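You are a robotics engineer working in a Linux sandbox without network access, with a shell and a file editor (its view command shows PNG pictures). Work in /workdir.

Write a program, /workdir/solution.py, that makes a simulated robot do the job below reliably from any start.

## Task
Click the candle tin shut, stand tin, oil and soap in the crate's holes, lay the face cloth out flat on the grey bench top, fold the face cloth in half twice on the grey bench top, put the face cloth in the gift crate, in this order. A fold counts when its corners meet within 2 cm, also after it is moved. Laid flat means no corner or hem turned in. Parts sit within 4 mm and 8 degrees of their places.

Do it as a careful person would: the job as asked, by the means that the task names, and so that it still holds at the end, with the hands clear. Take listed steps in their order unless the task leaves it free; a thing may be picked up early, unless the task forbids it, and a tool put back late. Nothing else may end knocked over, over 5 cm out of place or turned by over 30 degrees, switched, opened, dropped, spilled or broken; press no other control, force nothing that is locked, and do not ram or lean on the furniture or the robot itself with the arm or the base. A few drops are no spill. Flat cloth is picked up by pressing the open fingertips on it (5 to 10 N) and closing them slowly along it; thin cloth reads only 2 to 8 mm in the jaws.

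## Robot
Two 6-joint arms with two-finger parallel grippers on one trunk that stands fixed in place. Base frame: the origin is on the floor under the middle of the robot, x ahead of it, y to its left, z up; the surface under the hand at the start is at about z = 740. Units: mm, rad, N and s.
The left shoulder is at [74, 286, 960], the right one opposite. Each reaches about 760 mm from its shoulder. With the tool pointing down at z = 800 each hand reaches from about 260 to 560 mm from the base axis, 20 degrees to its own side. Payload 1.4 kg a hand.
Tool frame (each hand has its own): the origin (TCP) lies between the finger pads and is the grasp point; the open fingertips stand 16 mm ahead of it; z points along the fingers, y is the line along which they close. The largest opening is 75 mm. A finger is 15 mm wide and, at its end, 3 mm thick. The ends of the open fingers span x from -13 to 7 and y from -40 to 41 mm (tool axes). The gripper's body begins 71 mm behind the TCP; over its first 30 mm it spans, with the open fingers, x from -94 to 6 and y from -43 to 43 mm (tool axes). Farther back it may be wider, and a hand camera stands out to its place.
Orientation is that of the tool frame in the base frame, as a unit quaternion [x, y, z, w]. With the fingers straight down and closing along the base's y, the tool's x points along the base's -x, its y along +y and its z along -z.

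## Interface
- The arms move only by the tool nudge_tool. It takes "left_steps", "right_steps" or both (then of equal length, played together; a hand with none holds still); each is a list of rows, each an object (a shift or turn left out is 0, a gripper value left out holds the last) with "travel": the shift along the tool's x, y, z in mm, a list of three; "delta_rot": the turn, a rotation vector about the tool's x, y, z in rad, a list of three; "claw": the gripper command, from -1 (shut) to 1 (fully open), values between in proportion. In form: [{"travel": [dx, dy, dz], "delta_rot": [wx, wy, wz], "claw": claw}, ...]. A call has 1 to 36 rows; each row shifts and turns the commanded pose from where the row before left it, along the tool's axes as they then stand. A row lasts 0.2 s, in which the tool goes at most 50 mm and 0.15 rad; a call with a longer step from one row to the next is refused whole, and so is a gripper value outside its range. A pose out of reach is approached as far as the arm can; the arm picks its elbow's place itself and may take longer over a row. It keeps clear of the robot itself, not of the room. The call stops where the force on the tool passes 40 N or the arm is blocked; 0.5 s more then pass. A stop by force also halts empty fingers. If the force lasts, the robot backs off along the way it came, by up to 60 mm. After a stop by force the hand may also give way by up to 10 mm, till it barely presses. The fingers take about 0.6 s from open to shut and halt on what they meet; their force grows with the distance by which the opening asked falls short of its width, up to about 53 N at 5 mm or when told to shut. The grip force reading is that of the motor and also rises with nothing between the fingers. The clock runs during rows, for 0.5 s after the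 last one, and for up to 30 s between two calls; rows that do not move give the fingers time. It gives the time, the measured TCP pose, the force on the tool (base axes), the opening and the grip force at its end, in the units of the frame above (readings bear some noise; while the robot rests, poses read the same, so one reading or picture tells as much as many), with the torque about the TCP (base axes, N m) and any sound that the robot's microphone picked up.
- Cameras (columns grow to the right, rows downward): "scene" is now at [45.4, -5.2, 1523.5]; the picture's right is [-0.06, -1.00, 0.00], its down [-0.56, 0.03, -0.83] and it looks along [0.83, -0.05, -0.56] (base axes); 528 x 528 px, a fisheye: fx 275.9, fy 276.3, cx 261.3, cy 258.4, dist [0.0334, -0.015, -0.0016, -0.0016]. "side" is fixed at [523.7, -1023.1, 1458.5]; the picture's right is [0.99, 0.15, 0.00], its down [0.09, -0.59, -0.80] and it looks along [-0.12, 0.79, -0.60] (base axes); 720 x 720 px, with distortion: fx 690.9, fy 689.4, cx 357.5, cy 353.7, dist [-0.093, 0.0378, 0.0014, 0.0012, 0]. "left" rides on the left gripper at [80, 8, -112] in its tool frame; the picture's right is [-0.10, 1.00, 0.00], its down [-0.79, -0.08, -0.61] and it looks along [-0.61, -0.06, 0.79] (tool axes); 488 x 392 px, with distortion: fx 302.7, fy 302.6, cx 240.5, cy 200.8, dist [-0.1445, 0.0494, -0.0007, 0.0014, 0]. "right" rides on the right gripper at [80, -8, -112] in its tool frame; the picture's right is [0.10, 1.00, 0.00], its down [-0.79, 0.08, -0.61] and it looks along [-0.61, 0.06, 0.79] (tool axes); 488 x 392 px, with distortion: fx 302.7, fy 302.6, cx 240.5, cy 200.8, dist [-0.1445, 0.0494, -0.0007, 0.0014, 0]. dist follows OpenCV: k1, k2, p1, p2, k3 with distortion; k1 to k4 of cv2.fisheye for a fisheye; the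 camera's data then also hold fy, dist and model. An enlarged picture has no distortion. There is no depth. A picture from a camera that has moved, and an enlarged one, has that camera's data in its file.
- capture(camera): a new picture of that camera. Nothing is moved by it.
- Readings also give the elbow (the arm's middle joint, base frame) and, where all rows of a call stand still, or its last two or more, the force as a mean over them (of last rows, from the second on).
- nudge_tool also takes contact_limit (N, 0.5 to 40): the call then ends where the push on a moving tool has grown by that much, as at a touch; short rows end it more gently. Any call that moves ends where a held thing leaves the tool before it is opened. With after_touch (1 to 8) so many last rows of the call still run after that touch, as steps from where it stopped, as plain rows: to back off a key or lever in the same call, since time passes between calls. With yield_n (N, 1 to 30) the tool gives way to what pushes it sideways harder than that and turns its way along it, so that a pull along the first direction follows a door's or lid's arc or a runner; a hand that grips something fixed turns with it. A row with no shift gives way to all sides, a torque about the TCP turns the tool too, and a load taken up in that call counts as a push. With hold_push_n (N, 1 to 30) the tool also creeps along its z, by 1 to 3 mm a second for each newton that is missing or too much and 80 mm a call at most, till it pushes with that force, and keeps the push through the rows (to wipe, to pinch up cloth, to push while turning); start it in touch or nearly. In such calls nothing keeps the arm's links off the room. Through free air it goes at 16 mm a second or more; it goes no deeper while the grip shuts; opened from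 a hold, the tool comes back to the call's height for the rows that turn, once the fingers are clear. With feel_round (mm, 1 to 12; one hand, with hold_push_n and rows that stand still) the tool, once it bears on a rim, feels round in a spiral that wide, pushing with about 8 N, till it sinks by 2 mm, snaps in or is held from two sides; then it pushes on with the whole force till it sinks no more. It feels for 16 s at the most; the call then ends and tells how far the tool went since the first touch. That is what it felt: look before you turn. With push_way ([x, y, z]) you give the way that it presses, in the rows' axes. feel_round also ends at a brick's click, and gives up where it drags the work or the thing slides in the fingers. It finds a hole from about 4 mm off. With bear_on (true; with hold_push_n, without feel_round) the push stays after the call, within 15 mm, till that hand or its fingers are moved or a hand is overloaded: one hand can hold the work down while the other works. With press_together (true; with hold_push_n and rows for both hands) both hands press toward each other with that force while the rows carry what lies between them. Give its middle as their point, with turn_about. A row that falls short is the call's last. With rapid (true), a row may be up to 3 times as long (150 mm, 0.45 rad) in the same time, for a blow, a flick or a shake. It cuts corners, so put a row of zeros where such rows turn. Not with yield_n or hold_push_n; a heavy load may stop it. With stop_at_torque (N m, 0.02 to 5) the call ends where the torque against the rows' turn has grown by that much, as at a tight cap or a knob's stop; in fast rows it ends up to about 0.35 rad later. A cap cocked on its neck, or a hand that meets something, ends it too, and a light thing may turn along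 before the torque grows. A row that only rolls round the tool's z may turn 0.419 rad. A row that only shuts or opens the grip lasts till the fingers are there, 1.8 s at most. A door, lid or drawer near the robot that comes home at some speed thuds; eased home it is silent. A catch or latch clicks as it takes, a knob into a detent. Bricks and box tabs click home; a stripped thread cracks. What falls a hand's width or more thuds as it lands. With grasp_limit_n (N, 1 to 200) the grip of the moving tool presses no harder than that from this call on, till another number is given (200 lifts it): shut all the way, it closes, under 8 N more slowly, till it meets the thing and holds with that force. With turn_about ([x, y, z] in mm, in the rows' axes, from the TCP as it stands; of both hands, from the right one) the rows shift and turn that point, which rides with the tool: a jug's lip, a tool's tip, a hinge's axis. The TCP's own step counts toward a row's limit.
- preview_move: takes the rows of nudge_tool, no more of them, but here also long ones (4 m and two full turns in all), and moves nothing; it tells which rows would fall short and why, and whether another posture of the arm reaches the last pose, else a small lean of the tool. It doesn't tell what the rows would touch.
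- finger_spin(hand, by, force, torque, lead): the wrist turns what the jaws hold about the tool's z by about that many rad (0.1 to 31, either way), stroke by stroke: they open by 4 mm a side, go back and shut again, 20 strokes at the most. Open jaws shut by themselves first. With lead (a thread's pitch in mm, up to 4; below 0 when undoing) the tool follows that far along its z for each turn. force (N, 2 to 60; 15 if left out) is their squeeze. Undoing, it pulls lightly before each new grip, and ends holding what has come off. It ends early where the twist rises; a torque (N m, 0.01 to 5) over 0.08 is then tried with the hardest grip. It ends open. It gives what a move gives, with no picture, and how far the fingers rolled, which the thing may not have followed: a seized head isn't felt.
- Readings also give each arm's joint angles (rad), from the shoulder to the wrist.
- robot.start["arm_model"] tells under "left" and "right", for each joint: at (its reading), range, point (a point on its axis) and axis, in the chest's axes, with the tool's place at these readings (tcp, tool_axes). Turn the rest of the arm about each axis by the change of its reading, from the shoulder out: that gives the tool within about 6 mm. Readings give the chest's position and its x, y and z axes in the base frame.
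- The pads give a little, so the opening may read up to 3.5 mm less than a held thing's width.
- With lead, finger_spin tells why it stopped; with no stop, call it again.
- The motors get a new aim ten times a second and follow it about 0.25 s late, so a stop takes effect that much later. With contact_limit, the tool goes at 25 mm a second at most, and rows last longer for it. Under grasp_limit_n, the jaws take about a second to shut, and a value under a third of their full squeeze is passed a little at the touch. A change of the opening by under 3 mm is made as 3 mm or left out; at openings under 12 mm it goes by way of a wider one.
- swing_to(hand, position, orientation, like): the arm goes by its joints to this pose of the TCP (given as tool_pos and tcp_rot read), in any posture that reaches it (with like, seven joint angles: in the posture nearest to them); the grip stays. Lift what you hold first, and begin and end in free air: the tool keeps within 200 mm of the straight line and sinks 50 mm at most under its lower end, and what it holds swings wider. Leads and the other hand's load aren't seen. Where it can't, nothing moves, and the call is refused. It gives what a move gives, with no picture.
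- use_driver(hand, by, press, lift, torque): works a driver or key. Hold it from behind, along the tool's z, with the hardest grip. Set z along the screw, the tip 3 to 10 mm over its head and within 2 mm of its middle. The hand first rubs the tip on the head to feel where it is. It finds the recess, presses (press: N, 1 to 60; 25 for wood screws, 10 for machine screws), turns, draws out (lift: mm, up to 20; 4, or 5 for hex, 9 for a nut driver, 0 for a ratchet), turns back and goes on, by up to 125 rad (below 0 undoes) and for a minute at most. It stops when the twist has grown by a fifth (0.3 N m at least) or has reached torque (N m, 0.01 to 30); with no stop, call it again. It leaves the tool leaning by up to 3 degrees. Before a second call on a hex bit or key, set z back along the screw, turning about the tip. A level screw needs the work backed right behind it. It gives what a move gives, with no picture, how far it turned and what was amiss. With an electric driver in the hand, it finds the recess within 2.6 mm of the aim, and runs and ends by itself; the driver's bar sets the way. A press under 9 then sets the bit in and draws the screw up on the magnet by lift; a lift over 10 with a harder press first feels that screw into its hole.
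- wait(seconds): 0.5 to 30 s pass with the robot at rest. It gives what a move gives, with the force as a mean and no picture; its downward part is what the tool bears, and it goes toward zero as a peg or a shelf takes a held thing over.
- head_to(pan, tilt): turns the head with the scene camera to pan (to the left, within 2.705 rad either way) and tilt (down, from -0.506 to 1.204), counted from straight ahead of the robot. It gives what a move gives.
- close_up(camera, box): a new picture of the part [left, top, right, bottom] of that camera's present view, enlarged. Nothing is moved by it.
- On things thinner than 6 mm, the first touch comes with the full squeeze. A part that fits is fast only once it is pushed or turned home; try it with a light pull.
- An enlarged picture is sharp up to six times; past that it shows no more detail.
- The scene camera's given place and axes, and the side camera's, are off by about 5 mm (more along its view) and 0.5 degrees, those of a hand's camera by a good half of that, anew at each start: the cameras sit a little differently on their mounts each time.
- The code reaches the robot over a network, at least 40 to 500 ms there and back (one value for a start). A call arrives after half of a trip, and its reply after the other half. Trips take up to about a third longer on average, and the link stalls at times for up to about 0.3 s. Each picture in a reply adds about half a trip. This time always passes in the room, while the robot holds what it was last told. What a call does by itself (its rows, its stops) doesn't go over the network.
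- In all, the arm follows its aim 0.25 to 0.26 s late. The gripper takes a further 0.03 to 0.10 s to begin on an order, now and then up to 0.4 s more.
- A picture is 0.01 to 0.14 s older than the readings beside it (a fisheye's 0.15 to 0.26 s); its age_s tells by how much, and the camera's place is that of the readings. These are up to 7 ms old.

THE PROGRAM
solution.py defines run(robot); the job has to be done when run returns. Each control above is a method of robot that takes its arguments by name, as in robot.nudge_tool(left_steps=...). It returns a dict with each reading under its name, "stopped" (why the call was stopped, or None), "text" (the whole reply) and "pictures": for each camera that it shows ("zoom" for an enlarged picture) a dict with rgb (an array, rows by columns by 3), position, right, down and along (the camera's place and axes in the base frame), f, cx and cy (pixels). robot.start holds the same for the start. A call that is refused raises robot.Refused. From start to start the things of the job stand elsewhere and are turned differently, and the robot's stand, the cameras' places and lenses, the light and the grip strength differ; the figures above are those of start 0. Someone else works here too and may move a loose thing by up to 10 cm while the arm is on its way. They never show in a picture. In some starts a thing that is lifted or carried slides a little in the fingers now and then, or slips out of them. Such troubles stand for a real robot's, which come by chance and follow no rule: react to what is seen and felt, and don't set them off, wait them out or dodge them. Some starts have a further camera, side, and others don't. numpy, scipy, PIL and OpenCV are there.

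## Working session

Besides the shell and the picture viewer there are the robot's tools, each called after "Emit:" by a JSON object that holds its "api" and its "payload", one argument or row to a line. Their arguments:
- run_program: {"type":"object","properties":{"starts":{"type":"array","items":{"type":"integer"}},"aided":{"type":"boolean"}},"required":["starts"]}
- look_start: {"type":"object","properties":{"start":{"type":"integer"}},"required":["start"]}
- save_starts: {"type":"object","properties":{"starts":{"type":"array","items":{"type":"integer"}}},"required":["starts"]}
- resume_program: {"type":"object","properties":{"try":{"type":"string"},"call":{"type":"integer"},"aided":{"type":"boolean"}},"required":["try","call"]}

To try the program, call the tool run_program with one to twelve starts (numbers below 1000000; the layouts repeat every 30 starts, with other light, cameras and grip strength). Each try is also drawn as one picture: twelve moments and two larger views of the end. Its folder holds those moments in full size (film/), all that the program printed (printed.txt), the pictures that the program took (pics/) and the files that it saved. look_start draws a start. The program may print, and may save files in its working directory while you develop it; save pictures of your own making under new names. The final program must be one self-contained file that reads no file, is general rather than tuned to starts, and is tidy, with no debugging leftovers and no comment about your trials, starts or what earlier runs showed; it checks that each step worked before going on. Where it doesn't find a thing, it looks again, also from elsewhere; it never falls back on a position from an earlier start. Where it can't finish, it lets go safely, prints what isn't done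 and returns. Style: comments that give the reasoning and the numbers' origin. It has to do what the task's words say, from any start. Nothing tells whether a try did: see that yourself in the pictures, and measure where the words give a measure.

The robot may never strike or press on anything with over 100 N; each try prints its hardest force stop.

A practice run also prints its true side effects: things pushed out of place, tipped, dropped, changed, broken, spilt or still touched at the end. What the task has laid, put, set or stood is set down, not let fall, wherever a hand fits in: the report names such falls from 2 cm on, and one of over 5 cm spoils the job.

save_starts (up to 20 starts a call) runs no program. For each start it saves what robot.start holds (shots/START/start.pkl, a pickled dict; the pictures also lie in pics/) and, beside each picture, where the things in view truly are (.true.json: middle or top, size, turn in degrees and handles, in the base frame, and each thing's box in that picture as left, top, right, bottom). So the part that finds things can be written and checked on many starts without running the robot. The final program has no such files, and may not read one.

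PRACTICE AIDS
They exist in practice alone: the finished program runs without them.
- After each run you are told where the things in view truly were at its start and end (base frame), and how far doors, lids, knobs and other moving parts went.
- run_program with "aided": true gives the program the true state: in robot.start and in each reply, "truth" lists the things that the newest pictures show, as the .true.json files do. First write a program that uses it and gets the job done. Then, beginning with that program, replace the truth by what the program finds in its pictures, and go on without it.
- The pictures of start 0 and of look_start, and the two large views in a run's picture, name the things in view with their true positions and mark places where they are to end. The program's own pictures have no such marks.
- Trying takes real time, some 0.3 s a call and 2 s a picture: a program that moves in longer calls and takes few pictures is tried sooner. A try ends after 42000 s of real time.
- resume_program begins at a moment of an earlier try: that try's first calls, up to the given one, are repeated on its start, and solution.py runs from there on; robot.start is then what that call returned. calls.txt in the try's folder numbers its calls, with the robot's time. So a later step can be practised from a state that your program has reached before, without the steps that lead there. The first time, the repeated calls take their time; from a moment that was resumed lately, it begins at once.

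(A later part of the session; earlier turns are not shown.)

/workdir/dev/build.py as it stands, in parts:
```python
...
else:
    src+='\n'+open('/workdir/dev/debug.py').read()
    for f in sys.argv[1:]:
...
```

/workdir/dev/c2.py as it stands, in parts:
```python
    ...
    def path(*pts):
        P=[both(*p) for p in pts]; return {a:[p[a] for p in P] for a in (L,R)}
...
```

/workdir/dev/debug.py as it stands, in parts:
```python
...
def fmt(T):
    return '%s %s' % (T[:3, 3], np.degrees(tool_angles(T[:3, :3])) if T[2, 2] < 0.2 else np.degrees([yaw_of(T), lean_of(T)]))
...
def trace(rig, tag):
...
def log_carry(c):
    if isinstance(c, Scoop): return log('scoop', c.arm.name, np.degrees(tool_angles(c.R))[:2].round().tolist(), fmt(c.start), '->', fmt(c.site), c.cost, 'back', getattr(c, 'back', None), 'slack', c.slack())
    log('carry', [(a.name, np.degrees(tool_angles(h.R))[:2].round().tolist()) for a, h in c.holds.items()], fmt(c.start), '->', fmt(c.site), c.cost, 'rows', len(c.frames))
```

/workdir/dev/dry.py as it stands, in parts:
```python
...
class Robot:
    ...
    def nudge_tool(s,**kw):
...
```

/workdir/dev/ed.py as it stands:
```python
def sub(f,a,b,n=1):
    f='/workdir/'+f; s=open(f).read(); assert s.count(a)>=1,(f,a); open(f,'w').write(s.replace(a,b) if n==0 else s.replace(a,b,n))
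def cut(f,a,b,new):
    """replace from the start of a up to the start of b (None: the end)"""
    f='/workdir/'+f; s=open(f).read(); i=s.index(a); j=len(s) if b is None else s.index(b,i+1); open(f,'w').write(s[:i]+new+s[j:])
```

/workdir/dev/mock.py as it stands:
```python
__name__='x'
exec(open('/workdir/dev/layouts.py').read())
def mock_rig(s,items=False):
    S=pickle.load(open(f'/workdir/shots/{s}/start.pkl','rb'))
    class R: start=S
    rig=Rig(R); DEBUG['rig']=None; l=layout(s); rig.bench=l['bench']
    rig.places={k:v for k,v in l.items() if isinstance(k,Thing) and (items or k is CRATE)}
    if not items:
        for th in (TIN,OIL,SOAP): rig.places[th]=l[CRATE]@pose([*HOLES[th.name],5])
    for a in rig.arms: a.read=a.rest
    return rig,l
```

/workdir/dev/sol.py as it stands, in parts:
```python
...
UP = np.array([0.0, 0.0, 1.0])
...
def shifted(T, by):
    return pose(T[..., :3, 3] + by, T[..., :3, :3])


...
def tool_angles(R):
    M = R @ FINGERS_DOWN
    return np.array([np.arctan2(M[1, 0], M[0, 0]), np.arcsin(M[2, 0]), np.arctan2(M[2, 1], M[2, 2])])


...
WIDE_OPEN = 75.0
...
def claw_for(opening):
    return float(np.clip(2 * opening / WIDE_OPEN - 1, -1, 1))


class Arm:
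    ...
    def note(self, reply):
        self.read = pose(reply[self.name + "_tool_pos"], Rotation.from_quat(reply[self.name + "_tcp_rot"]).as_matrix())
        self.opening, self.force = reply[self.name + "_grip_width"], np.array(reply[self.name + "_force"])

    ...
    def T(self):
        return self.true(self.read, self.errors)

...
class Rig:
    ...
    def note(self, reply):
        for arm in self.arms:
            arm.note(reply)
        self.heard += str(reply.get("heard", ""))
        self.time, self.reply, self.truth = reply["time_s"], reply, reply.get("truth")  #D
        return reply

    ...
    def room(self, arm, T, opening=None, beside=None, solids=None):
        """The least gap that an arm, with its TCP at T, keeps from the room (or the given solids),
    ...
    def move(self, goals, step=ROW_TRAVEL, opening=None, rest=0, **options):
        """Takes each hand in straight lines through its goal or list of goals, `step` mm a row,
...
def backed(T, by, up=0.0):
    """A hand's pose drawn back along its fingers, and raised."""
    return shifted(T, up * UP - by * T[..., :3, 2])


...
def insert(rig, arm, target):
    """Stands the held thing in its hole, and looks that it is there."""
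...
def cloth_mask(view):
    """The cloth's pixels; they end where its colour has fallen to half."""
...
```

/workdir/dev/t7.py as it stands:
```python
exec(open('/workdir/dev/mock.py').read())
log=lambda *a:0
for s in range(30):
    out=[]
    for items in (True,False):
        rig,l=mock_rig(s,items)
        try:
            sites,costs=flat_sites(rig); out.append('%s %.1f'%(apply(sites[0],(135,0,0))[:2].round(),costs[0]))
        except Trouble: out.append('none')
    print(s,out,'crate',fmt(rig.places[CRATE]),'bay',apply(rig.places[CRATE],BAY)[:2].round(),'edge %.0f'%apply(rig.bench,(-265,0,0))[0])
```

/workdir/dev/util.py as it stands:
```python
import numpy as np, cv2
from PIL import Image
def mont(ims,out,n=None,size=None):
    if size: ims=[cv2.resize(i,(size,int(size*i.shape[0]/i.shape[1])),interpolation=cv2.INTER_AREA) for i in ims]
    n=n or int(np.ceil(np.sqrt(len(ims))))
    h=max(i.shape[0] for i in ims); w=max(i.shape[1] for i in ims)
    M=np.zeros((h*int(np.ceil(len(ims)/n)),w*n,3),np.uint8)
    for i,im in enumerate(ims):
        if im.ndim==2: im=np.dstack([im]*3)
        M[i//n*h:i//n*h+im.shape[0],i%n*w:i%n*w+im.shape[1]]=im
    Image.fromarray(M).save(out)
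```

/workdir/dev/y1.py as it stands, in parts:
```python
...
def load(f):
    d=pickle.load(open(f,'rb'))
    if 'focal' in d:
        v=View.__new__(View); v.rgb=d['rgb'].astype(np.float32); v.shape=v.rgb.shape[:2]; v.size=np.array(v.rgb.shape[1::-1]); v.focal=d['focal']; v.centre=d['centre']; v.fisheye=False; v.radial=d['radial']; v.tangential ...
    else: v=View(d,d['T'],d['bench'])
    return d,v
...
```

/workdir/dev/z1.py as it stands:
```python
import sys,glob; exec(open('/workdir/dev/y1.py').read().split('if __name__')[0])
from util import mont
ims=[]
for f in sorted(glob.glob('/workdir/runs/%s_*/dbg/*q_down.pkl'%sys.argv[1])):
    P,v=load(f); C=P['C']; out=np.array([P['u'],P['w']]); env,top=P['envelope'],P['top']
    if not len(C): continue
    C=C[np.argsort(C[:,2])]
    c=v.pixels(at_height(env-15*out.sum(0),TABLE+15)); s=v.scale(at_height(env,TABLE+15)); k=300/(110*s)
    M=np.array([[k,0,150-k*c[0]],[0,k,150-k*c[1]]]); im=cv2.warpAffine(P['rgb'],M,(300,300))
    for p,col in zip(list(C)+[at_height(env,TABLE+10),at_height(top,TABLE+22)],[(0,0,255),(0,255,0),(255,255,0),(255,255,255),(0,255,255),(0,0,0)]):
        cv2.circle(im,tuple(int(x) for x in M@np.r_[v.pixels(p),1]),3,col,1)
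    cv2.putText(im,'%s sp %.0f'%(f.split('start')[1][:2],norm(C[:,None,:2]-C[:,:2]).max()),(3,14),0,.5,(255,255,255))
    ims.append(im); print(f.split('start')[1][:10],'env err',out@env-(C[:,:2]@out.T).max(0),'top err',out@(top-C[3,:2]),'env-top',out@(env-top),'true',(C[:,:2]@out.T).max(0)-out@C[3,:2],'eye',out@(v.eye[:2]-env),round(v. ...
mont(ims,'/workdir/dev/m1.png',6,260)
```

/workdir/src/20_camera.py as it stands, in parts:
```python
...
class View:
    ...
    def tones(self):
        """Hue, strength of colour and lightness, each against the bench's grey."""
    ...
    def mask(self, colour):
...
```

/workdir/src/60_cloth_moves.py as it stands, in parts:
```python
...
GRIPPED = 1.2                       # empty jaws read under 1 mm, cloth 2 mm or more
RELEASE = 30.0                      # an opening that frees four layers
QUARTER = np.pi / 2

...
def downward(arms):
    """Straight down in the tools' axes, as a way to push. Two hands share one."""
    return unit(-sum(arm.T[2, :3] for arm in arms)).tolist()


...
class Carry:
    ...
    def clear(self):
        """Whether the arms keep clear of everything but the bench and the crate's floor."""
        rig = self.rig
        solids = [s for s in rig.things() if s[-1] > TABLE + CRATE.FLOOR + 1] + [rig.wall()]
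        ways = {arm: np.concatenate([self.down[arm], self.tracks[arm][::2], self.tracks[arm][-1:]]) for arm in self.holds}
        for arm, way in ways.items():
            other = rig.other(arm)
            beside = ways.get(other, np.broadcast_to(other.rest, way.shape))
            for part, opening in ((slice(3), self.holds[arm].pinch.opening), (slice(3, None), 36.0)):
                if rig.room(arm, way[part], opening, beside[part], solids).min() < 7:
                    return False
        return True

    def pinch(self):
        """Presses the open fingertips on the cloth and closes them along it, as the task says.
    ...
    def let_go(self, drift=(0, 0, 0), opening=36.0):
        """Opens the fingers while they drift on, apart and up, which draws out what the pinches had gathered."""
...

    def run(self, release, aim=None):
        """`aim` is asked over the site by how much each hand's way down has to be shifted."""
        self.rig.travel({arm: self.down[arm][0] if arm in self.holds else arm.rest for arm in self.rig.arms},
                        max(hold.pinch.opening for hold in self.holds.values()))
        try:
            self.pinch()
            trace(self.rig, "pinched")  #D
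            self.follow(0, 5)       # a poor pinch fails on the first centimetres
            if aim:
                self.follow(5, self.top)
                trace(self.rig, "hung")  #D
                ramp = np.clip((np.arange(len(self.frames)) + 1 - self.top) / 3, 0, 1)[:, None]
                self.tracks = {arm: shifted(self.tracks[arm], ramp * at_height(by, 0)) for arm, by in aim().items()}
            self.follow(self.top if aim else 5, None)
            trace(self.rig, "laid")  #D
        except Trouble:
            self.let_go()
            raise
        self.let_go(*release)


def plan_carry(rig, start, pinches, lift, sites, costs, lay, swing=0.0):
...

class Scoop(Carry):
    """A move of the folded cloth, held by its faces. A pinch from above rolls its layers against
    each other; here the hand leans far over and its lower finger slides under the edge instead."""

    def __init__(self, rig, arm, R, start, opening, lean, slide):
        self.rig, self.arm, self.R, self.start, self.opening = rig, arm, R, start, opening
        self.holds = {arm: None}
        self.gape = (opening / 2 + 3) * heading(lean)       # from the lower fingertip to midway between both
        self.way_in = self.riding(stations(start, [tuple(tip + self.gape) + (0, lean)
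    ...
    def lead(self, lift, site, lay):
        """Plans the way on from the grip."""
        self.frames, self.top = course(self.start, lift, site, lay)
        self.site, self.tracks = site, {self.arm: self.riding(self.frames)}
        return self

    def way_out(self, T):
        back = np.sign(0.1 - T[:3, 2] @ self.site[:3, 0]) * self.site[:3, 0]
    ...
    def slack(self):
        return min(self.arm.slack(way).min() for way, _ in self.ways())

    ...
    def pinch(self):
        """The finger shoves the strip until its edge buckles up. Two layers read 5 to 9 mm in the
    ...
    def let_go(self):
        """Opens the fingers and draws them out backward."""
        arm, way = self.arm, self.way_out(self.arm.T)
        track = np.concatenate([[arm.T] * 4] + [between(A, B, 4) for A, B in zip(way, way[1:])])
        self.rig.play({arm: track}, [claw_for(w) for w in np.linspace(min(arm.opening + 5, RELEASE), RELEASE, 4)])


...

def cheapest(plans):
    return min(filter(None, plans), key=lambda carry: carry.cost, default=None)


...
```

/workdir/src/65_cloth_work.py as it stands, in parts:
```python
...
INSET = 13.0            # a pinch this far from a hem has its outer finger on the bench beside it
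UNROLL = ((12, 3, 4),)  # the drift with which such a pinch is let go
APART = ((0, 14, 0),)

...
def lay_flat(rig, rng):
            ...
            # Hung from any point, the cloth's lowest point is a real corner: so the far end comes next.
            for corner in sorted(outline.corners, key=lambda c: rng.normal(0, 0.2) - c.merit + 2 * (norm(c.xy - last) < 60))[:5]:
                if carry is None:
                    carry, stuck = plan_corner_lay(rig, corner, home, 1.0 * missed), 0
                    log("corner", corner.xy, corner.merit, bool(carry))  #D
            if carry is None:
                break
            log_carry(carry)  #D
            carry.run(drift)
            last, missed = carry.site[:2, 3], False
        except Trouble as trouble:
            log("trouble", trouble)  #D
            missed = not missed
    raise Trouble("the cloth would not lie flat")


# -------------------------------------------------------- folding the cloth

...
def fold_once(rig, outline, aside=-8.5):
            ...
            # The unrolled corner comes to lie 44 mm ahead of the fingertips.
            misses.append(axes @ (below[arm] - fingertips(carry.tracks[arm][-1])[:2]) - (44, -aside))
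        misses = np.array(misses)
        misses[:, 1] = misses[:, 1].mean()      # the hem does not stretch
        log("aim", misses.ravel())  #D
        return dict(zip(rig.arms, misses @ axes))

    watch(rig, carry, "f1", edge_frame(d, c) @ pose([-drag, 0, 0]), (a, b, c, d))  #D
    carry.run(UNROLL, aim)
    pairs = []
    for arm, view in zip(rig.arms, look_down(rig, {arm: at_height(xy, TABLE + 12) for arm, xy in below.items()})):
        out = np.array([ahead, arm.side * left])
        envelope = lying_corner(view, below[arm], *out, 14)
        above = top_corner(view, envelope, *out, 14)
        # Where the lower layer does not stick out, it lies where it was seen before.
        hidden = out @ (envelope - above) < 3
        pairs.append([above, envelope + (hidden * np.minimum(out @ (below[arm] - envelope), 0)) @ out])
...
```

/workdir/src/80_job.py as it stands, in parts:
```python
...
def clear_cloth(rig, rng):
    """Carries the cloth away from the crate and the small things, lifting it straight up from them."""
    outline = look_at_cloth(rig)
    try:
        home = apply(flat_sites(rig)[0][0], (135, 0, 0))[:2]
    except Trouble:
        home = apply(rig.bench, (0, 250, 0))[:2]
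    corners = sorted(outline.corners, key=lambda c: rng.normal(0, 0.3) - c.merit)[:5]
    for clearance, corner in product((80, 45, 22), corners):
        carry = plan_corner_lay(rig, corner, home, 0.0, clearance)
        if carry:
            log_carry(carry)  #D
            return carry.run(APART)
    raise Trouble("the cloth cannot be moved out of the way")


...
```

```bash
cd /workdir && cp -r src /tmp/src_ctx10 && cat > /tmp/e.py <<'EOF'
import sys; sys.path.insert(0,'/workdir/dev')
from ed import sub,cut
f='src/60_cloth_moves.py'
cut(f,'class Scoop(Carry):','def cheapest(plans)','')
sub(f,'RELEASE = 30.0                      # an opening that frees four layers\n','')
sub(f,'''            for part, opening in ((slice(3), self.holds[arm].pinch.opening), (slice(3, None), 36.0)):
                if rig.room(arm, way[part], opening, beside[part], solids).min() < 7:
                    return False
''','''            if rig.room(arm, way, self.holds[arm].pinch.opening, beside, solids).min() < 7:
                return False
''')
sub(f,'''    def run(self, release, aim=None):
        """`aim` is asked over the site by how much each hand's way down has to be shifted."""''','''    def press_open(self, drift):
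        """Opens the fingers wide while they press lightly and drift on, which flattens a thick ridge."""
        rig, (arm,) = self.rig, self.holds
        claws = [claw_for(w) for w in np.arange(arm.opening + 5, WIDE_OPEN + 4, 4)]
        step = (drift / len(claws) * self.site[:3, 0] @ arm.T[:3, :3]).tolist()
        rows = [{}] * 4 + [{"claw": claw, "travel": step} for claw in claws] + [{}] * 2
        rig.note(rig.robot.nudge_tool(**{arm.name + "_steps": rows}, hold_push_n=3.0, push_way=downward([arm])))
        trace(rig, "opened")  #D
        rig.move({arm: [shifted(arm.T, 30 * UP), backed(arm.T, 20, 60)]}, 25, WIDE_OPEN)

    def run(self, aim=None):
        """Does all but let go. `aim` is asked over the site by how much each hand's way down has to be shifted."""''')
sub(f,'''            raise
        self.let_go(*release)
''','''            raise
        return self
''')
f='src/65_cloth_work.py'
sub(f,'UNROLL = ((12, 3, 4),)  # the drift with which such a pinch is let go\nAPART = ((0, 14, 0),)','UNROLL = (12, 3, 4)     # the drift with which such a pinch is let go\nAPART = (0, 14, 0)')
sub(f,'carry.run(drift)','carry.run().let_go(drift)')
sub(f,'carry.run(UNROLL, aim)','carry.run(aim).let_go(UNROLL)')
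sub('src/80_job.py','carry.run(APART)','carry.run().let_go(APART)')
sub('dev/debug.py',"    if isinstance(c, Scoop): return log('scoop', c.arm.name, np.degrees(tool_angles(c.R))[:2].round().tolist(), fmt(c.start), '->', fmt(c.site), c.cost, 'back', getattr(c, 'back', None), 'slack', c.slack())\n",'')
s=open('/workdir/'+f).read(); i=s.index('# -------------------------------------------------------- folding the cloth')
open('/workdir/'+f,'w').write(s[:i].rstrip()+'\n'); open('/workdir/src/70_folding.py','w').write('\n\n'+s[i:])
EOF
python3 /tmp/e.py && git mv 2>/dev/null; mv src/65_cloth_work.py src/65_laying.py; python3 dev/build.py --lib && python3 dev/t7.py; cat dev/y1.py | head -20; python3 dev/z1.py 033
```

```text
/workdir/dev/sol.py 2670 lines
0 ['[478. 150.] 2.3', '[486. 156.] 2.1'] crate [ 620. -352.  740.] [7. 0.] bay [ 582. -357.] edge 308
1 ['[486. 206.] 2.2', '[486. 206.] 2.2'] crate [ 603. -375.  740.] [-71.   0.] bay [ 591. -339.] edge 308
2 ['[484. 199.] 2.4', '[401. 197.] 0.7'] crate [ 543. -141.  740.] [-102.    0.] bay [ 551. -104.] edge 208
3 ['[387. 191.] 0.5', '[387. 191.] 0.5'] crate [ 523. -332.  740.] [133.   0.] bay [ 549. -360.] edge 208
4 ['[433. 167.] 1.2', '[433. 167.] 1.2'] crate [ 538. -335.  740.] [-97.   0.] bay [ 543. -297.] edge 258
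5 ['[393. 170.] 0.5', '[393. 170.] 0.5'] crate [ 512. -389.  740.] [166.   0.] bay [ 549. -398.] edge 158
6 ['[393. 170.] 0.5', '[393. 170.] 0.5'] crate [ 502. -373.  740.] [-63.   0.] bay [ 485. -339.] edge 158
7 ['[407. 188.] 0.6', '[396. 177.] 0.5'] crate [ 533. -356.  740.] [69.  0.] bay [ 519. -391.] edge 208
8 ['[362. 203.] 1.3', '[362. 203.] 1.3'] crate [655. -33. 740.] [141.   0.] bay [685. -57.] edge 254
9 ['[483. 167.] 2.2', '[483. 167.] 2.2'] crate [ 667. -478.  740.] [14.  0.] bay [ 630. -487.] edge 308
10 ['[395. 177.] 0.4', '[395. 177.] 0.4'] crate [ 518. -389.  740.] [179.   0.] bay [ 556. -390.] edge 208
11 ['[436. 170.] 1.2', '[436. 170.] 1.2'] crate [ 565. -396.  740.] [24.  0.] bay [ 530. -411.] edge 258
12 ['[493. 289.] 3.9', '[482. 200.] 2.5'] crate [627. -98. 740.] [-155.    0.] bay [661. -82.] edge 308
13 ['[478. 212.] 2.5', '[483. 151.] 2.2'] crate [ 630. -238.  740.] [-126.    0.] bay [ 652. -207.] edge 308
14 ['[399. 183.] 0.3', '[399. 183.] 0.3'] crate [ 546. -365.  740.] [52.  0.] bay [ 523. -395.] edge 208
15 ['[395. 177.] 0.4', '[395. 177.] 0.4'] crate [ 551. -474.  740.] [-104.    0.] bay [ 560. -437.] edge 208
16 ['[430. 241.] 1.7', '[403. 177.] 0.4'] crate [ 533. -294.  740.] [22.  0.] bay [ 498. -308.] edge 208
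17 ['[436. 156.] 1.1', '[436. 156.] 1.1'] crate [ 605. -410.  740.] [138.   0.] bay [ 633. -435.] edge 258
18 ['none', 'none'] crate [679.  15. 740.] [-157.    0.] bay [714.  30.] edge 254
19 ['none', 'none'] crate [550. 306. 740.] [-58.   0.] bay [530. 338.] edge 218
20 ['[436. 170.] 1.2', '[436. 170.] 1.2'] crate [ 568. -362.  740.] [131.   0.] bay [ 593. -391.] edge 258
21 ['[486. 156.] 2.1', '[486. 156.] 2.1'] crate [ 603. -408.  740.] [171.   0.] bay [ 641. -414.] edge 308
22 ['[395. 177.] 0.4', '[395. 177.] 0.4'] crate [ 535. -506.  740.] [41.  0.] bay [ 506. -531.] edge 208
23 ['[436. 156.] 1.1', '[436. 156.] 1.1'] crate [ 585. -407.  740.] [111.   0.] bay [ 599. -442.] edge 258
24 ['[448. 190.] 3.1', '[397. 162.] 0.6'] crate [711. -26. 740.] [-65.   0.] bay [695.   8.] edge 254
25 ['[486. 156.] 2.1', '[486. 156.] 2.1'] crate [ 601. -374.  740.] [-6.  0.] bay [ 563. -370.] edge 308
26 ['[486. 156.] 2.1', '[486. 156.] 2.1'] crate [ 654. -382.  740.] [142.   0.] bay [ 684. -405.] edge 308
27 ['[395. 167.] 0.6', '[394. 180.] 0.5'] crate [733. -42. 740.] [-77.   0.] bay [724.  -5.] edge 324
28 ['[380. 191.] 0.7', '[382. 168.] 0.6'] crate [ 485. -300.  740.] [-75.   0.] bay [ 475. -263.] edge 158
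29 ['[395. 177.] 0.4', '[395. 177.] 0.4'] crate [ 542. -503.  740.] [-17.   0.] bay [ 506. -492.] edge 208
import sys,glob,pickle; sys.path.insert(0,'/workdir/dev')
from sol import *
def load(f):
    d=pickle.load(open(f,'rb'))
    if 'focal' in d:
        v=View.__new__(View); v.rgb=d['rgb'].astype(np.float32); v.shape=v.rgb.shape[:2]; v.size=np.array(v.rgb.shape[1::-1]); v.focal=d['focal']; v.centre=d['centre']; v.fisheye=False; v.radial=d['radial']; v.tangential=d['tangential']; v.T=d['T']; v.bench=d['bench']; v.screens=[]
    else: v=View(d,d['T'],d['bench'])
    return d,v
if __name__=='__main__':
  for r in sorted(glob.glob('/workdir/runs/026_start*')):
    A=sorted(glob.glob(r+'/dbg/*.pkl'))
    for i,a in enumerate(A):
        if 'f1_hand' in a and 'f1_hand' in A[i+1]:
            d0,v0=load(A[i-1]); dl,_=load(a); dr,_=load(A[i+1]); d1,v1=load(A[i+2])
            o=Outline(v0); cs=near_first(o); idx=[int(np.argmin(norm(d0['C'][:,:2]-q))) for q in cs]
            F=edge_frame(cs[3],cs[2]); L=lambda p:apply(inv(F),p)
            look=L(dl['C'][idx]); end=L(d1['C'][idx]); seen=L(at_height([dl['corner'],dr['corner']],740))
            o1=Outline(v1,2); q=L(at_height(near_first(o1),740)); rim=L(at_height(o1.rim,740))
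            W=[end[k,0]-rim[abs(rim[:,1]-end[k,1]+25*np.sign(end[k,1]))<10,0].min() for k in (3,2)]
            e=[end[0,0]-end[3,0],end[1,0]-end[2,0]]
33/dbg/029 env err [-0.4 -2.2] top err [-2.6 -3.4] env-top [24.8  7. ] true [22.6  5.8] eye [ 0.4 -3.9] 250
35/dbg/026 env err [-0.3 -3. ] top err [-1. -0.] env-top [29. -3.] true [28.3  0. ] eye [-5.1  6.5] 247
35/dbg/031 env err [-7.1  2.1] top err [-3.2  2.8] env-top [17.5 -0.7] true [21.4  0. ] eye [-5.4  9.2] 245
36/dbg/027 env err [-3.4 -1.1] top err [-20.8  19.6] env-top [18.7  1.5] true [ 1.4 22.2] eye [-2.4 -4.1] 249
36/dbg/032 env err [-14.2   2.8] top err [-27.3   3.3] env-top [29.5 -0.5] true [16.4  0. ] eye [4.7 7.3] 239
44/dbg/039 env err [ 0.1 -7.9] top err [-2.8 -7.5] env-top [12.3  7.5] true [9.3 7.9] eye [-2.   4.2] 251
44/dbg/044 env err [ 4.1 -0.5] top err [-0.8 -1.7] env-top [14.3  1.2] true [9.4 0. ] eye [-7.6  0.5] 252
47/dbg/025 env err [-1.2 -7.9] top err [-2.2 -6.6] env-top [ 9.5 11. ] true [ 8.5 12.4] eye [-4.2  1.3] 245
47/dbg/041 env err [-0.1 -7.5] top err [-2.9 -7.8] env-top [17.8  9.5] true [14.9  9.2] eye [3.  4.5] 248
47/dbg/046 env err [4.  5.1] top err [1.7 4.1] env-top [13.3  1. ] true [11.  0.] eye [  4.7 -16.5] 248
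50/dbg/038 env err [-1.7 -0.1] top err [-3.3 -2.3] env-top [25.5 11.3] true [23.9  9.1] eye [-2.  -0.4] 247
50/dbg/043 env err [-5.6 33.3] top err [ 3.4 -1.4] env-top [ 0.3 34.7] true [9.2 0. ] eye [ -5.9 -12.7] 252
52/dbg/025 env err [-1.8 -5.7] top err [-2.5 -3.6] env-top [18.5  4.5] true [17.8  6.5] eye [-2.3  3.6] 254
67/dbg/026 env err [-0.9 -1.8] top err [-3.1  0.8] env-top [14.   3.7] true [11.8  6.4] eye [-8.8 -0.5] 245
67/dbg/031 env err [-1.  -2.4] top err [-2.4 -4.1] env-top [15.   1.7] true [13.6  0. ] eye [-6.7  2.1] 247
67/dbg/036 env err [ 7.1 -1.5] top err [-1.2 -2.7] env-top [17.8  1.3] true [9.5 0. ] eye [-4.8  5.4] 248
70/dbg/025 env err [-3.8 -2.4] top err [-3.3 -3.5] env-top [8.5 6.3] true [9.  5.2] eye [-3.5 -5.8] 250
70/dbg/030 env err [-2.1 -3.7] top err [-4.2 -4. ] env-top [9.  2.8] true [7.  2.4] eye [  2.8 -13.7] 250
```

View /workdir/dev/m1.png

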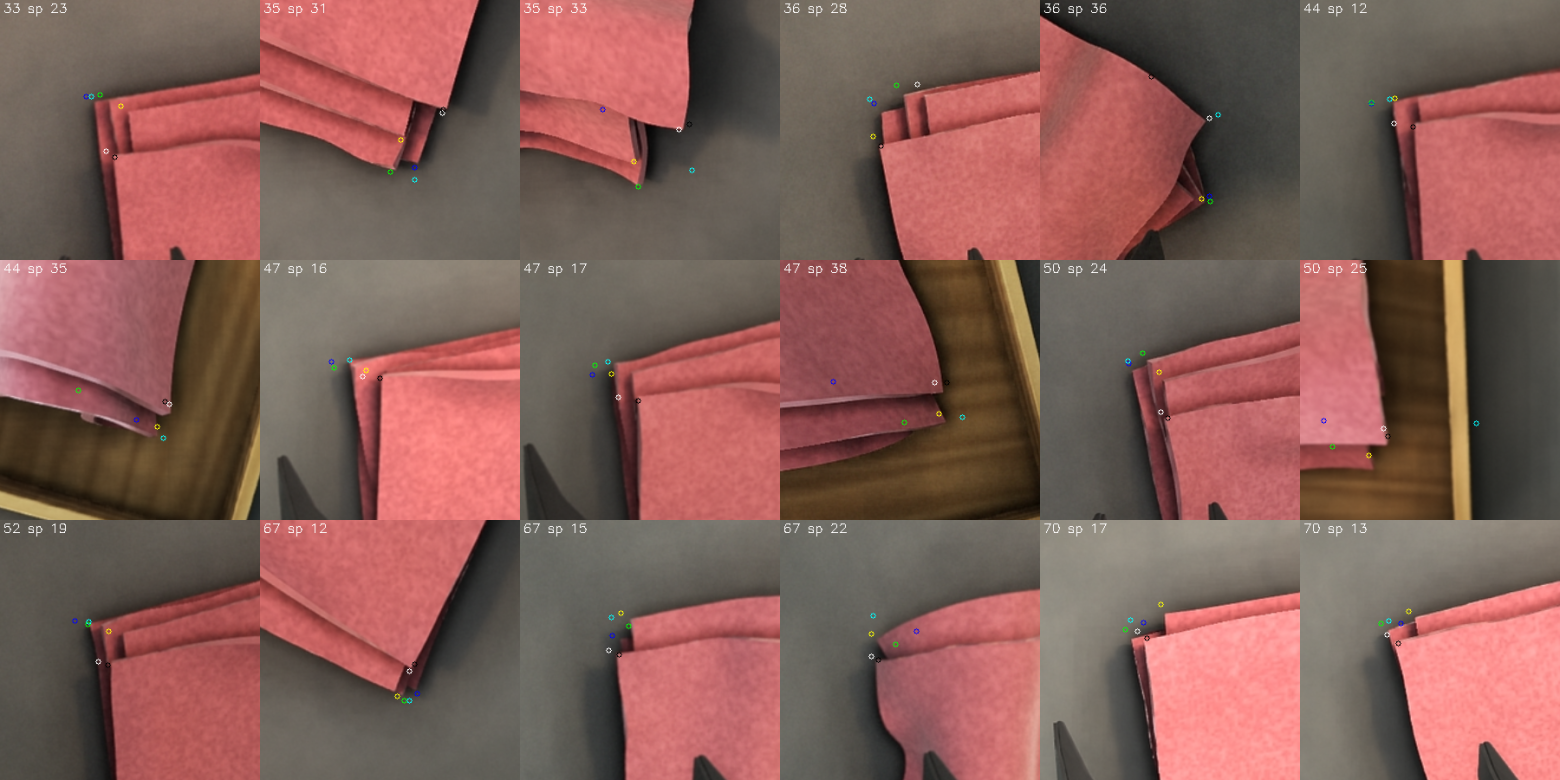

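```bash
cd /workdir && grep -n "def tones" -A42 src/20_camera.py; cat > /tmp/a.py <<'EOF'
import sys,glob; exec(open('/workdir/dev/y1.py').read().split('if __name__')[0])
from util import mont
ims=[]
for f in ['033_start50/dbg/043','033_start47/dbg/046','033_start44/dbg/044']:
    P,v=load(glob.glob('/workdir/runs/'+f+'*.pkl')[0]); ims+= [P['rgb'],np.uint8(np.dstack([cloth_mask(v)*255,np.clip(v.tones[1]*500,0,255),v.mask('pink')*255]))]
mont(ims,'/workdir/dev/m1.png',6,260)
EOF
python3 /tmp/a.py
```

```text
122:    def tones(self):
123-        """Hue, strength of colour and lightness, each against the bench's grey."""
124-        smooth = cv2.GaussianBlur(self.rgb, (0, 0), 0.8)
125-        r, g, b = np.moveaxis(np.log(smooth + 8), -1, 0)
126-        chroma, light = np.dstack([r - (g + b) / 2, 0.866 * (g - b)]), smooth.mean(2)
127-        dull = (norm(chroma) < 0.25) & (light > 50) & (light < 175)
128-        top = dull & self.over_bench(-10) & ~self.screened
129-        dull = top if top.sum() > 1500 else dull
130-        if dull.any():
131-            chroma, light = chroma - np.median(chroma[dull], 0), light / np.median(light[dull])
132-        return np.degrees(bearing(chroma)), norm(chroma), light
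133-
134-    def mask(self, colour):
135-        hue, strength, light = self.tones
136-        if colour == "grey":
137-            found = (strength < 0.15) & (light > 0.6) & (light < 1.4)
138-        elif colour == "cream":
139-            found = (strength < 0.45) & (light > 1.5) & (hue > 20) & (hue < 130)
140-        elif colour == "black":
141-            found = light < 0.4
142-        else:
143-            low, high, least = COLOURS[colour]
144-            found = (hue > low) & (hue < high) & (strength > least)
145-        return found & ~self.screened
146-
147-    def hidden(self, points, solids):
148-        """Which points lie outside the picture, are veiled, or lie behind one of the solids."""
149-        pixels = self.pixels(points)
150-        steps = np.r_[2:100:3, 100:260:10][:, None, None]       # a crate's wall is 6 mm thick
151-        sight = points + np.minimum(steps, norm(self.eye - points)[:, None]) * unit(self.eye - points)
152-        return (~self.within(pixels) | (self.sample(self.veiled, pixels) > 0)
153-                | (distance(sight, solids).min(0) < -0.3))
154-
155-
156-# ------------------------------------------------- finding things in a view
157-
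158-def slide(view, evidence, bodies, reach):
159-    """Slides the silhouette of `bodies` by up to `reach` pixels to where the evidence (+1 for the
160-    thing's colour, -1 for bare bench) fills it and ends round it. Gives the shift and the score."""
161-    outlines = [np.clip(view.pixels(corners), -400, 900) for corners in bodies]
162-    low, high = np.vstack(outlines).min(0), np.vstack(outlines).max(0)
163-    rim, reach = max(2, int(0.1 * (high - low).min())), int(reach) + 1
164-    low, high = low.astype(int) - rim - 1, high.astype(int) + rim + 2
```

View /workdir/dev/m1.png

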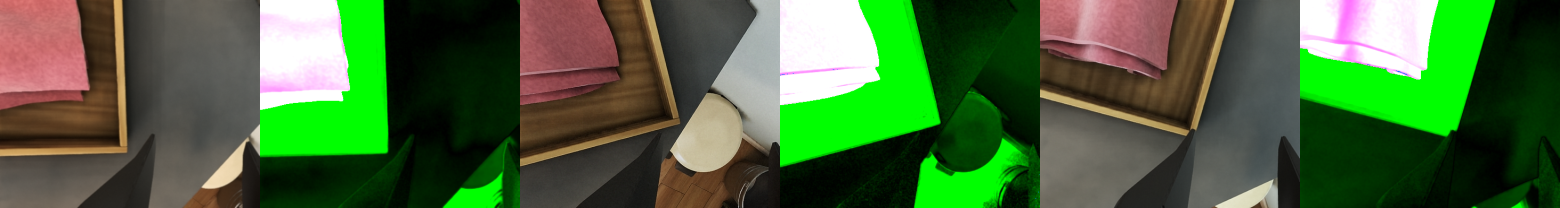

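```bash
cd /workdir && cat dev/f4.py; cat src/40_survey.py | sed -n 120,169p; sed -n 110,252p src/10_geometry.py
```

```text
exec(open('/workdir/dev/mock.py').read())
import sys
def carry_to(rig,thing,plan,deliver):
    tilt=np.degrees(tool_angles(plan.give[:3,:3])[1]); arm=plan.arm; n=''
    if deliver is not set_down:
        arm.held,arm.grip,arm.opening=thing,inv(plan.give),2*thing.radius; del rig.places[thing]
        ways=entries(rig,arm,plan.target,10 if thing is LID else 17); n='w%d'%(len(ways) if norm((ways[0][0]-ways[0][1])[:3,3])>1 else 0); arm.held=None; arm.opening=75.
    out.append('%s%s %s%.0f/%.1f %s'%('move '*(deliver is set_down),thing.name,arm.name[0],tilt,plan.cost,n))
    if deliver is put_lid_on: rig.lid_on=rig.tin_shut=True; rig.places[TIN]=rig.places.pop(OPEN_TIN)
    else: rig.places[thing]=plan.target
def slide_crate(rig,goals,costs):
    drag=plan_drag(rig,goals,costs)
    if drag is None: raise NoWay('slide')
    if drag.blocking: return move_thing(rig, drag.blocking[0], rig.places[drag.blocking[0]][:3, 3], swept(drag.path))
    seated=[t for t in (TIN,OIL,SOAP) if is_seated(rig,t)]; c=rig.places[CRATE]; rig.crate_home=c if rig.crate_home is None else rig.crate_home
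    out.append('SLIDE %s %s %.0f'%(drag.arm.name[0],ints((drag.path[-1]-c)[:2,3]),np.degrees(wrap(yaw_of(drag.path[-1])-yaw_of(c)))))
    rig.places[CRATE]=drag.path[-1]; rig.places.update({t:seat_of(rig,t) for t in seated})
def rigid(rig):
    for _ in range(12):
        todo=[t for t in (TIN,OIL,SOAP) if not is_seated(rig,t)]
        if not todo: break
        cover_tin(rig) if not rig.lid_on else stand_in_hole(rig,todo[0])
if sys.argv[0].endswith('f4.py'):
  for s in eval(sys.argv[1]):
    rig,l=mock_rig(s,True); t=time.time(); out=[]
    if len(rig.places)<5: print(s,'missing',[k.name for k in rig.places]); continue
    try: rigid(rig)
    except Trouble as e: out.append('TROUBLE %s'%e)
    print(s,' | '.join(out),'%.0f s'%(time.time()-t),flush=True)
    for arm, errors in zip(rig.arms, x[9:].reshape(2, -1) * ARM_SPREAD):
        arm.errors = errors
    return 2 * result.cost / len(result.fun)


def turned_onto_crate(view, T, reach):
    """The crate's pose as an uncalibrated camera sees it. Most of what is off is the wrist's
    angle, so the shift in the picture is put down to a turn about the camera."""
    middle = apply(T, CRATE.middle)
    shift, _ = slide(view, wood_evidence(view, 80), CRATE.bodies(T), reach)
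    swing = rotmat(np.cross(unit(middle - view.eye), view.rays(view.pixels(middle) + shift)))
    return pose(view.eye + swing @ (T[:3, 3] - view.eye), swing @ T[:3, :3])


def calibrate(rig):
    """The hands are truly some mm and degrees from where they read, so each looks at the crate
    from several poses, as the head camera does, and the errors are worked out from that."""
    fit, view = find_crate(rig, ANYHOW)
    head_sight, sights = sight_of(view, fit, ARM_PLAY / 5), {arm: [] for arm in rig.arms}
    rig.places[CRATE] = standing(fit.T[:2, 3], yaw_of(fit.T))
    misfit = adjust(rig, head_sight, sights)
    for arm in rig.arms:
        for goal in viewpoints(rig, arm, 5):
            rig.travel({arm: goal}, WIDE_OPEN)
            view = rig.hand_view(arm)
            rays = fingertip_rays(view, arm)
            T = turned_onto_crate(view, rig.places[CRATE], 25 if sights[arm] else 70)
            view = rig.hand_view(arm, view.box(apply(T, CRATE.middle), 210))
            fit = fit_edges(view, CRATE, T, ANYHOW, rig.things(but=[CRATE]), wood_evidence(view, 80), 13)
            log("sight", arm.name, fmt(arm.T), "crate", fmt(fit.T), fit.share, norm(rays))  #D
            if fit.share > 0.55:
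                sights[arm].append((arm.read, rays) + sight_of(view, fit, ARM_PLAY))
                misfit = adjust(rig, head_sight, sights)
        rig.park(arm)
    DEBUG["sights"] = (head_sight, [sights[a] for a in rig.arms], rig.head_picture, [a.given_mount for a in rig.arms])  #D
    if misfit > 3 or min(map(len, sights.values())) < 3:
        raise Trouble("the hands' sights of the crate do not agree")


def survey(rig):
    for arm in rig.arms:
        T = arm.rest
        rig.note(rig.robot.swing_to(hand=arm.name, position=T[:3, 3].tolist(),
                                    orientation=Rotation.from_matrix(T[:3, :3]).as_quat().tolist(),
                                    like=np.insert(arm.joints(T), 2, 0.0).tolist()))
    rig.note(rig.robot.head_to(pan=HEAD_PAN, tilt=HEAD_TILT))
    rig.note(rig.robot.wait(seconds=0.5))       # the fisheye's picture is up to 0.26 s old
    rig.bench = find_bench(rig.overview())
    calibrate(rig)
    rig.bench = find_bench(rig.overview())

def tool(azimuth, tilt=0.0, lean=0.0):
    """A hand's orientation: fingers down, camera behind and looking towards `azimuth`; then the
    fingertips swung forward by `tilt` (the jaws stay level) and to the left by `lean`."""
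    return turn(2, azimuth) @ turn(1, -np.asarray(tilt)) @ turn(0, lean) @ FINGERS_DOWN


def tool_angles(R):
    M = R @ FINGERS_DOWN
    return np.array([np.arctan2(M[1, 0], M[0, 0]), np.arcsin(M[2, 0]), np.arctan2(M[2, 1], M[2, 2])])


# -------------------------------------------------------------- kinematics
# Link sizes and joint ranges are those of robot.start["arm_model"], taken at the posture with the
# upper arm upright and the fingers down. `side` is +1 for the left arm and -1 for the right.
UPPER_ARM = 264.0
FOREARM = np.array([245.0, 0.0, 60.0])
WRIST_DROP = 74.0                           # from the wrist's pitch axis to its centre
WRIST_TO_TCP = np.array([-44.0, 0.0, -166.3])
# The elbow is straight at 0.24 rad; stopping at 0.42 keeps away from that singularity.
JOINT_RANGE = np.array([[-2.583, 3.019], [-1.536, 2.059], [0.42, 3.054],
                        [-1.536, 1.536], [0.035, 3.107], [-2.059, 2.059]])


def arm_base(side):
    return np.array([60.0, 300.0 * side, 960.0])


def forward(side, q):
    """The poses of shoulder, elbow, forearm's end and TCP at the joint angles q."""
    q = np.moveaxis(np.asarray(q, float), -1, 0)
    base = pose(arm_base(side), turn(2, -side * q[0]))
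    shoulder = base @ pose([20, 0, 0], turn(1, q[1]))
    elbow = shoulder @ pose([0, 0, UPPER_ARM], turn(1, q[2] - np.pi / 2))
    wrist = elbow @ pose(FOREARM, turn(1, q[3] - np.pi / 2))
    flange = wrist @ pose([0, 0, -WRIST_DROP], turn(0, side * (q[4] - np.pi / 2)) @ turn(2, side * q[5]))
    return shoulder, elbow, wrist, flange @ pose(WRIST_TO_TCP, FINGERS_DOWN)


def inverse(side, T):
    """Joint angles for TCP poses, elbow up. Out of reach, the elbow's angle leaves its range."""
    R = T[..., :3, :3] @ FINGERS_DOWN
    centre = T[..., :3, 3] - R @ WRIST_TO_TCP - arm_base(side)
    swing = bearing(centre)
    M = turn(2, -swing) @ R
    pitch = np.arctan2(M[..., 0, 2], M[..., 2, 2])
    out = norm(centre[..., :2]) - 20 + WRIST_DROP * np.sin(pitch)
    up = centre[..., 2] + WRIST_DROP * np.cos(pitch)
    a, b, wanted = UPPER_ARM, norm(FOREARM), np.hypot(out, up)
    d = np.clip(wanted, 20, a + b - 1e-6)
    q1 = np.pi / 2 - np.arctan2(up, out) - np.arccos((a * a + d * d - b * b) / (2 * a * d))
    q2 = np.pi + np.arctan2(FOREARM[2], FOREARM[0]) - np.arccos((a * a + b * b - d * d) / (2 * a * b))
    q2 = q2 - np.maximum(wanted - d, 0) / 1000
    return np.stack([-side * swing, q1, q2, pitch - q1 - q2 + np.pi,
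                     np.pi / 2 + side * np.arcsin(np.clip(-M[..., 1, 2], -1, 1)),
                     side * np.arctan2(M[..., 1, 0], M[..., 1, 1])], -1)


# ------------------------------------------------------------------ shapes
# The gripper in its tool frame: the task's figures, with the finger's taper read off a side view.
# A finger's front edge is at x = 6; by height z, where its back edge lies and how thick it is.
FINGER_Z = np.array([-66.0, -56.0, -44.0, -32.0, -10.0, 16.0])
FINGER_BACK = np.array([-94.0, -94.0, -62.0, -48.0, -28.0, -6.0])
FINGER_THICK = np.array([25.0, 25.0, 21.0, 16.0, 7.0, 3.0])
FINGERTIP = 16.0
WIDE_OPEN = 75.0


@lru_cache
def hand_spheres(side, opening):
    """Spheres (x, y, z, radius) that cover the hand, in the tool frame."""
    rows = []
    for z in (14.5, 7, -2, -12, -22, -33, -45, -56):
        back, thick = np.interp(z, FINGER_Z, FINGER_BACK), np.interp(z, FINGER_Z, FINGER_THICK)
        r = thick / 2
        for x in np.linspace(6 - r, back + r, max(2, int((6 - back) / max(thick, 7)) + 1)):
            rows += [(x, s * (opening / 2 + r), z, r) for s in (-1, 1)]
    rows += [(x, y, -77, 14) for x in (-6, -31, -56, -82) for y in (-31, -10, 10, 31)]
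    rows += [(-44, 0, z, 31) for z in (-105, -135, -165)] + [(-80, 0, -98, 18)]
    rows += [(x, 6 * side, -119, 8) for x in (0, 20, 40, 60)] + [(84, 8 * side, -118, 19)]
    return np.array(rows)


def hand_hulls(opening):
    """The corners of convex pieces that cover the hand, in the tool frame."""
    hulls = [[(x, y, z) for x in (6, -94) for y in (-45, 45) for z in (-68, -101)]]
    for side in (-1, 1):
        slices = [[(x, side * (opening / 2 + y), z) for x in (6, back) for y in (0, thick)]
                  for z, back, thick in zip(FINGER_Z, FINGER_BACK, FINGER_THICK)]
        hulls += [a + b for a, b in zip(slices, slices[1:])]
    return np.array(hulls, float)


def moved_spheres(T, spheres):
    centres = apply(T, spheres[:, :3])
    return np.concatenate([centres, np.broadcast_to(spheres[:, 3:], centres.shape[:-1] + (1,))], -1)


def link_spheres(side, T):
    """Spheres that cover the upper arm (the first four), the forearm and the wrist's motors."""
    shoulder, elbow, wrist, _ = forward(side, inverse(side, T))
    upper = np.array([(0, 0, z, 40) for z in (60, 130, 200, 264)], float)
    fore = np.array([(x, 0, 55, 42) for x in (30, 85, 140, 195, 245)], float)
    motors = np.array([(20, 0, -30, 42), (60, 0, -74, 38), (80, 0, -74, 36)], float)
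    return np.concatenate([moved_spheres(shoulder, upper), moved_spheres(elbow, fore),
                           moved_spheres(wrist, motors)], -2)


def solid(T, x=(0, 0), y=(0, 0), z=(0, 0), radius=0.0):
    """An upright box with rounded sides, given by its extents in the frame T; with extents of
    zero in x and y it is a cylinder."""
    centre = apply(T, [np.mean(x), np.mean(y), 0])
    return np.array([centre[0], centre[1], yaw_of(T), (x[1] - x[0]) / 2, (y[1] - y[0]) / 2, radius,
                     centre[2] + z[0], centre[2] + z[1]])


def distance(points, solids):
    """From each point to the nearest of the solids; below zero inside one."""
    nearest = np.full(points.shape[:-1], 1e4)
    for x, y, yaw, half_x, half_y, radius, low, high in solids:
        dx, dy, c, s = points[..., 0] - x, points[..., 1] - y, np.cos(yaw), np.sin(yaw)
        a, b = abs(c * dx + s * dy) - half_x, abs(c * dy - s * dx) - half_y
        a = np.hypot(np.maximum(a, 0), np.maximum(b, 0)) + np.minimum(np.maximum(a, b), 0) - radius
        b = np.maximum(low - points[..., 2], points[..., 2] - high)
        nearest = np.minimum(nearest, np.hypot(np.maximum(a, 0), np.maximum(b, 0))
                             + np.minimum(np.maximum(a, b), 0))
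    return nearest


def gap(spheres, solids):
    return (distance(spheres[..., :3], solids) - spheres[..., 3]).min(-1)


def gap_between(a, b):
    """The least gap between two sets of spheres."""
    p, q = a[..., :3], b[..., :3]
    d2 = (p ** 2).sum(-1)[..., :, None] + (q ** 2).sum(-1)[..., None, :] - 2 * p @ np.swapaxes(q, -1, -2)
    return (np.sqrt(abs(d2)) - a[..., :, None, 3] - b[..., None, :, 3]).min((-1, -2))


# The robot's own shoulder plate and mast, measured in its head camera's picture.
OWN_BODY = [solid(np.eye(4), (-65, 162), (-402, 402), (850, 895)),
            solid(pose([-30, 0, 0]), z=(895, 1500), radius=30)]
```

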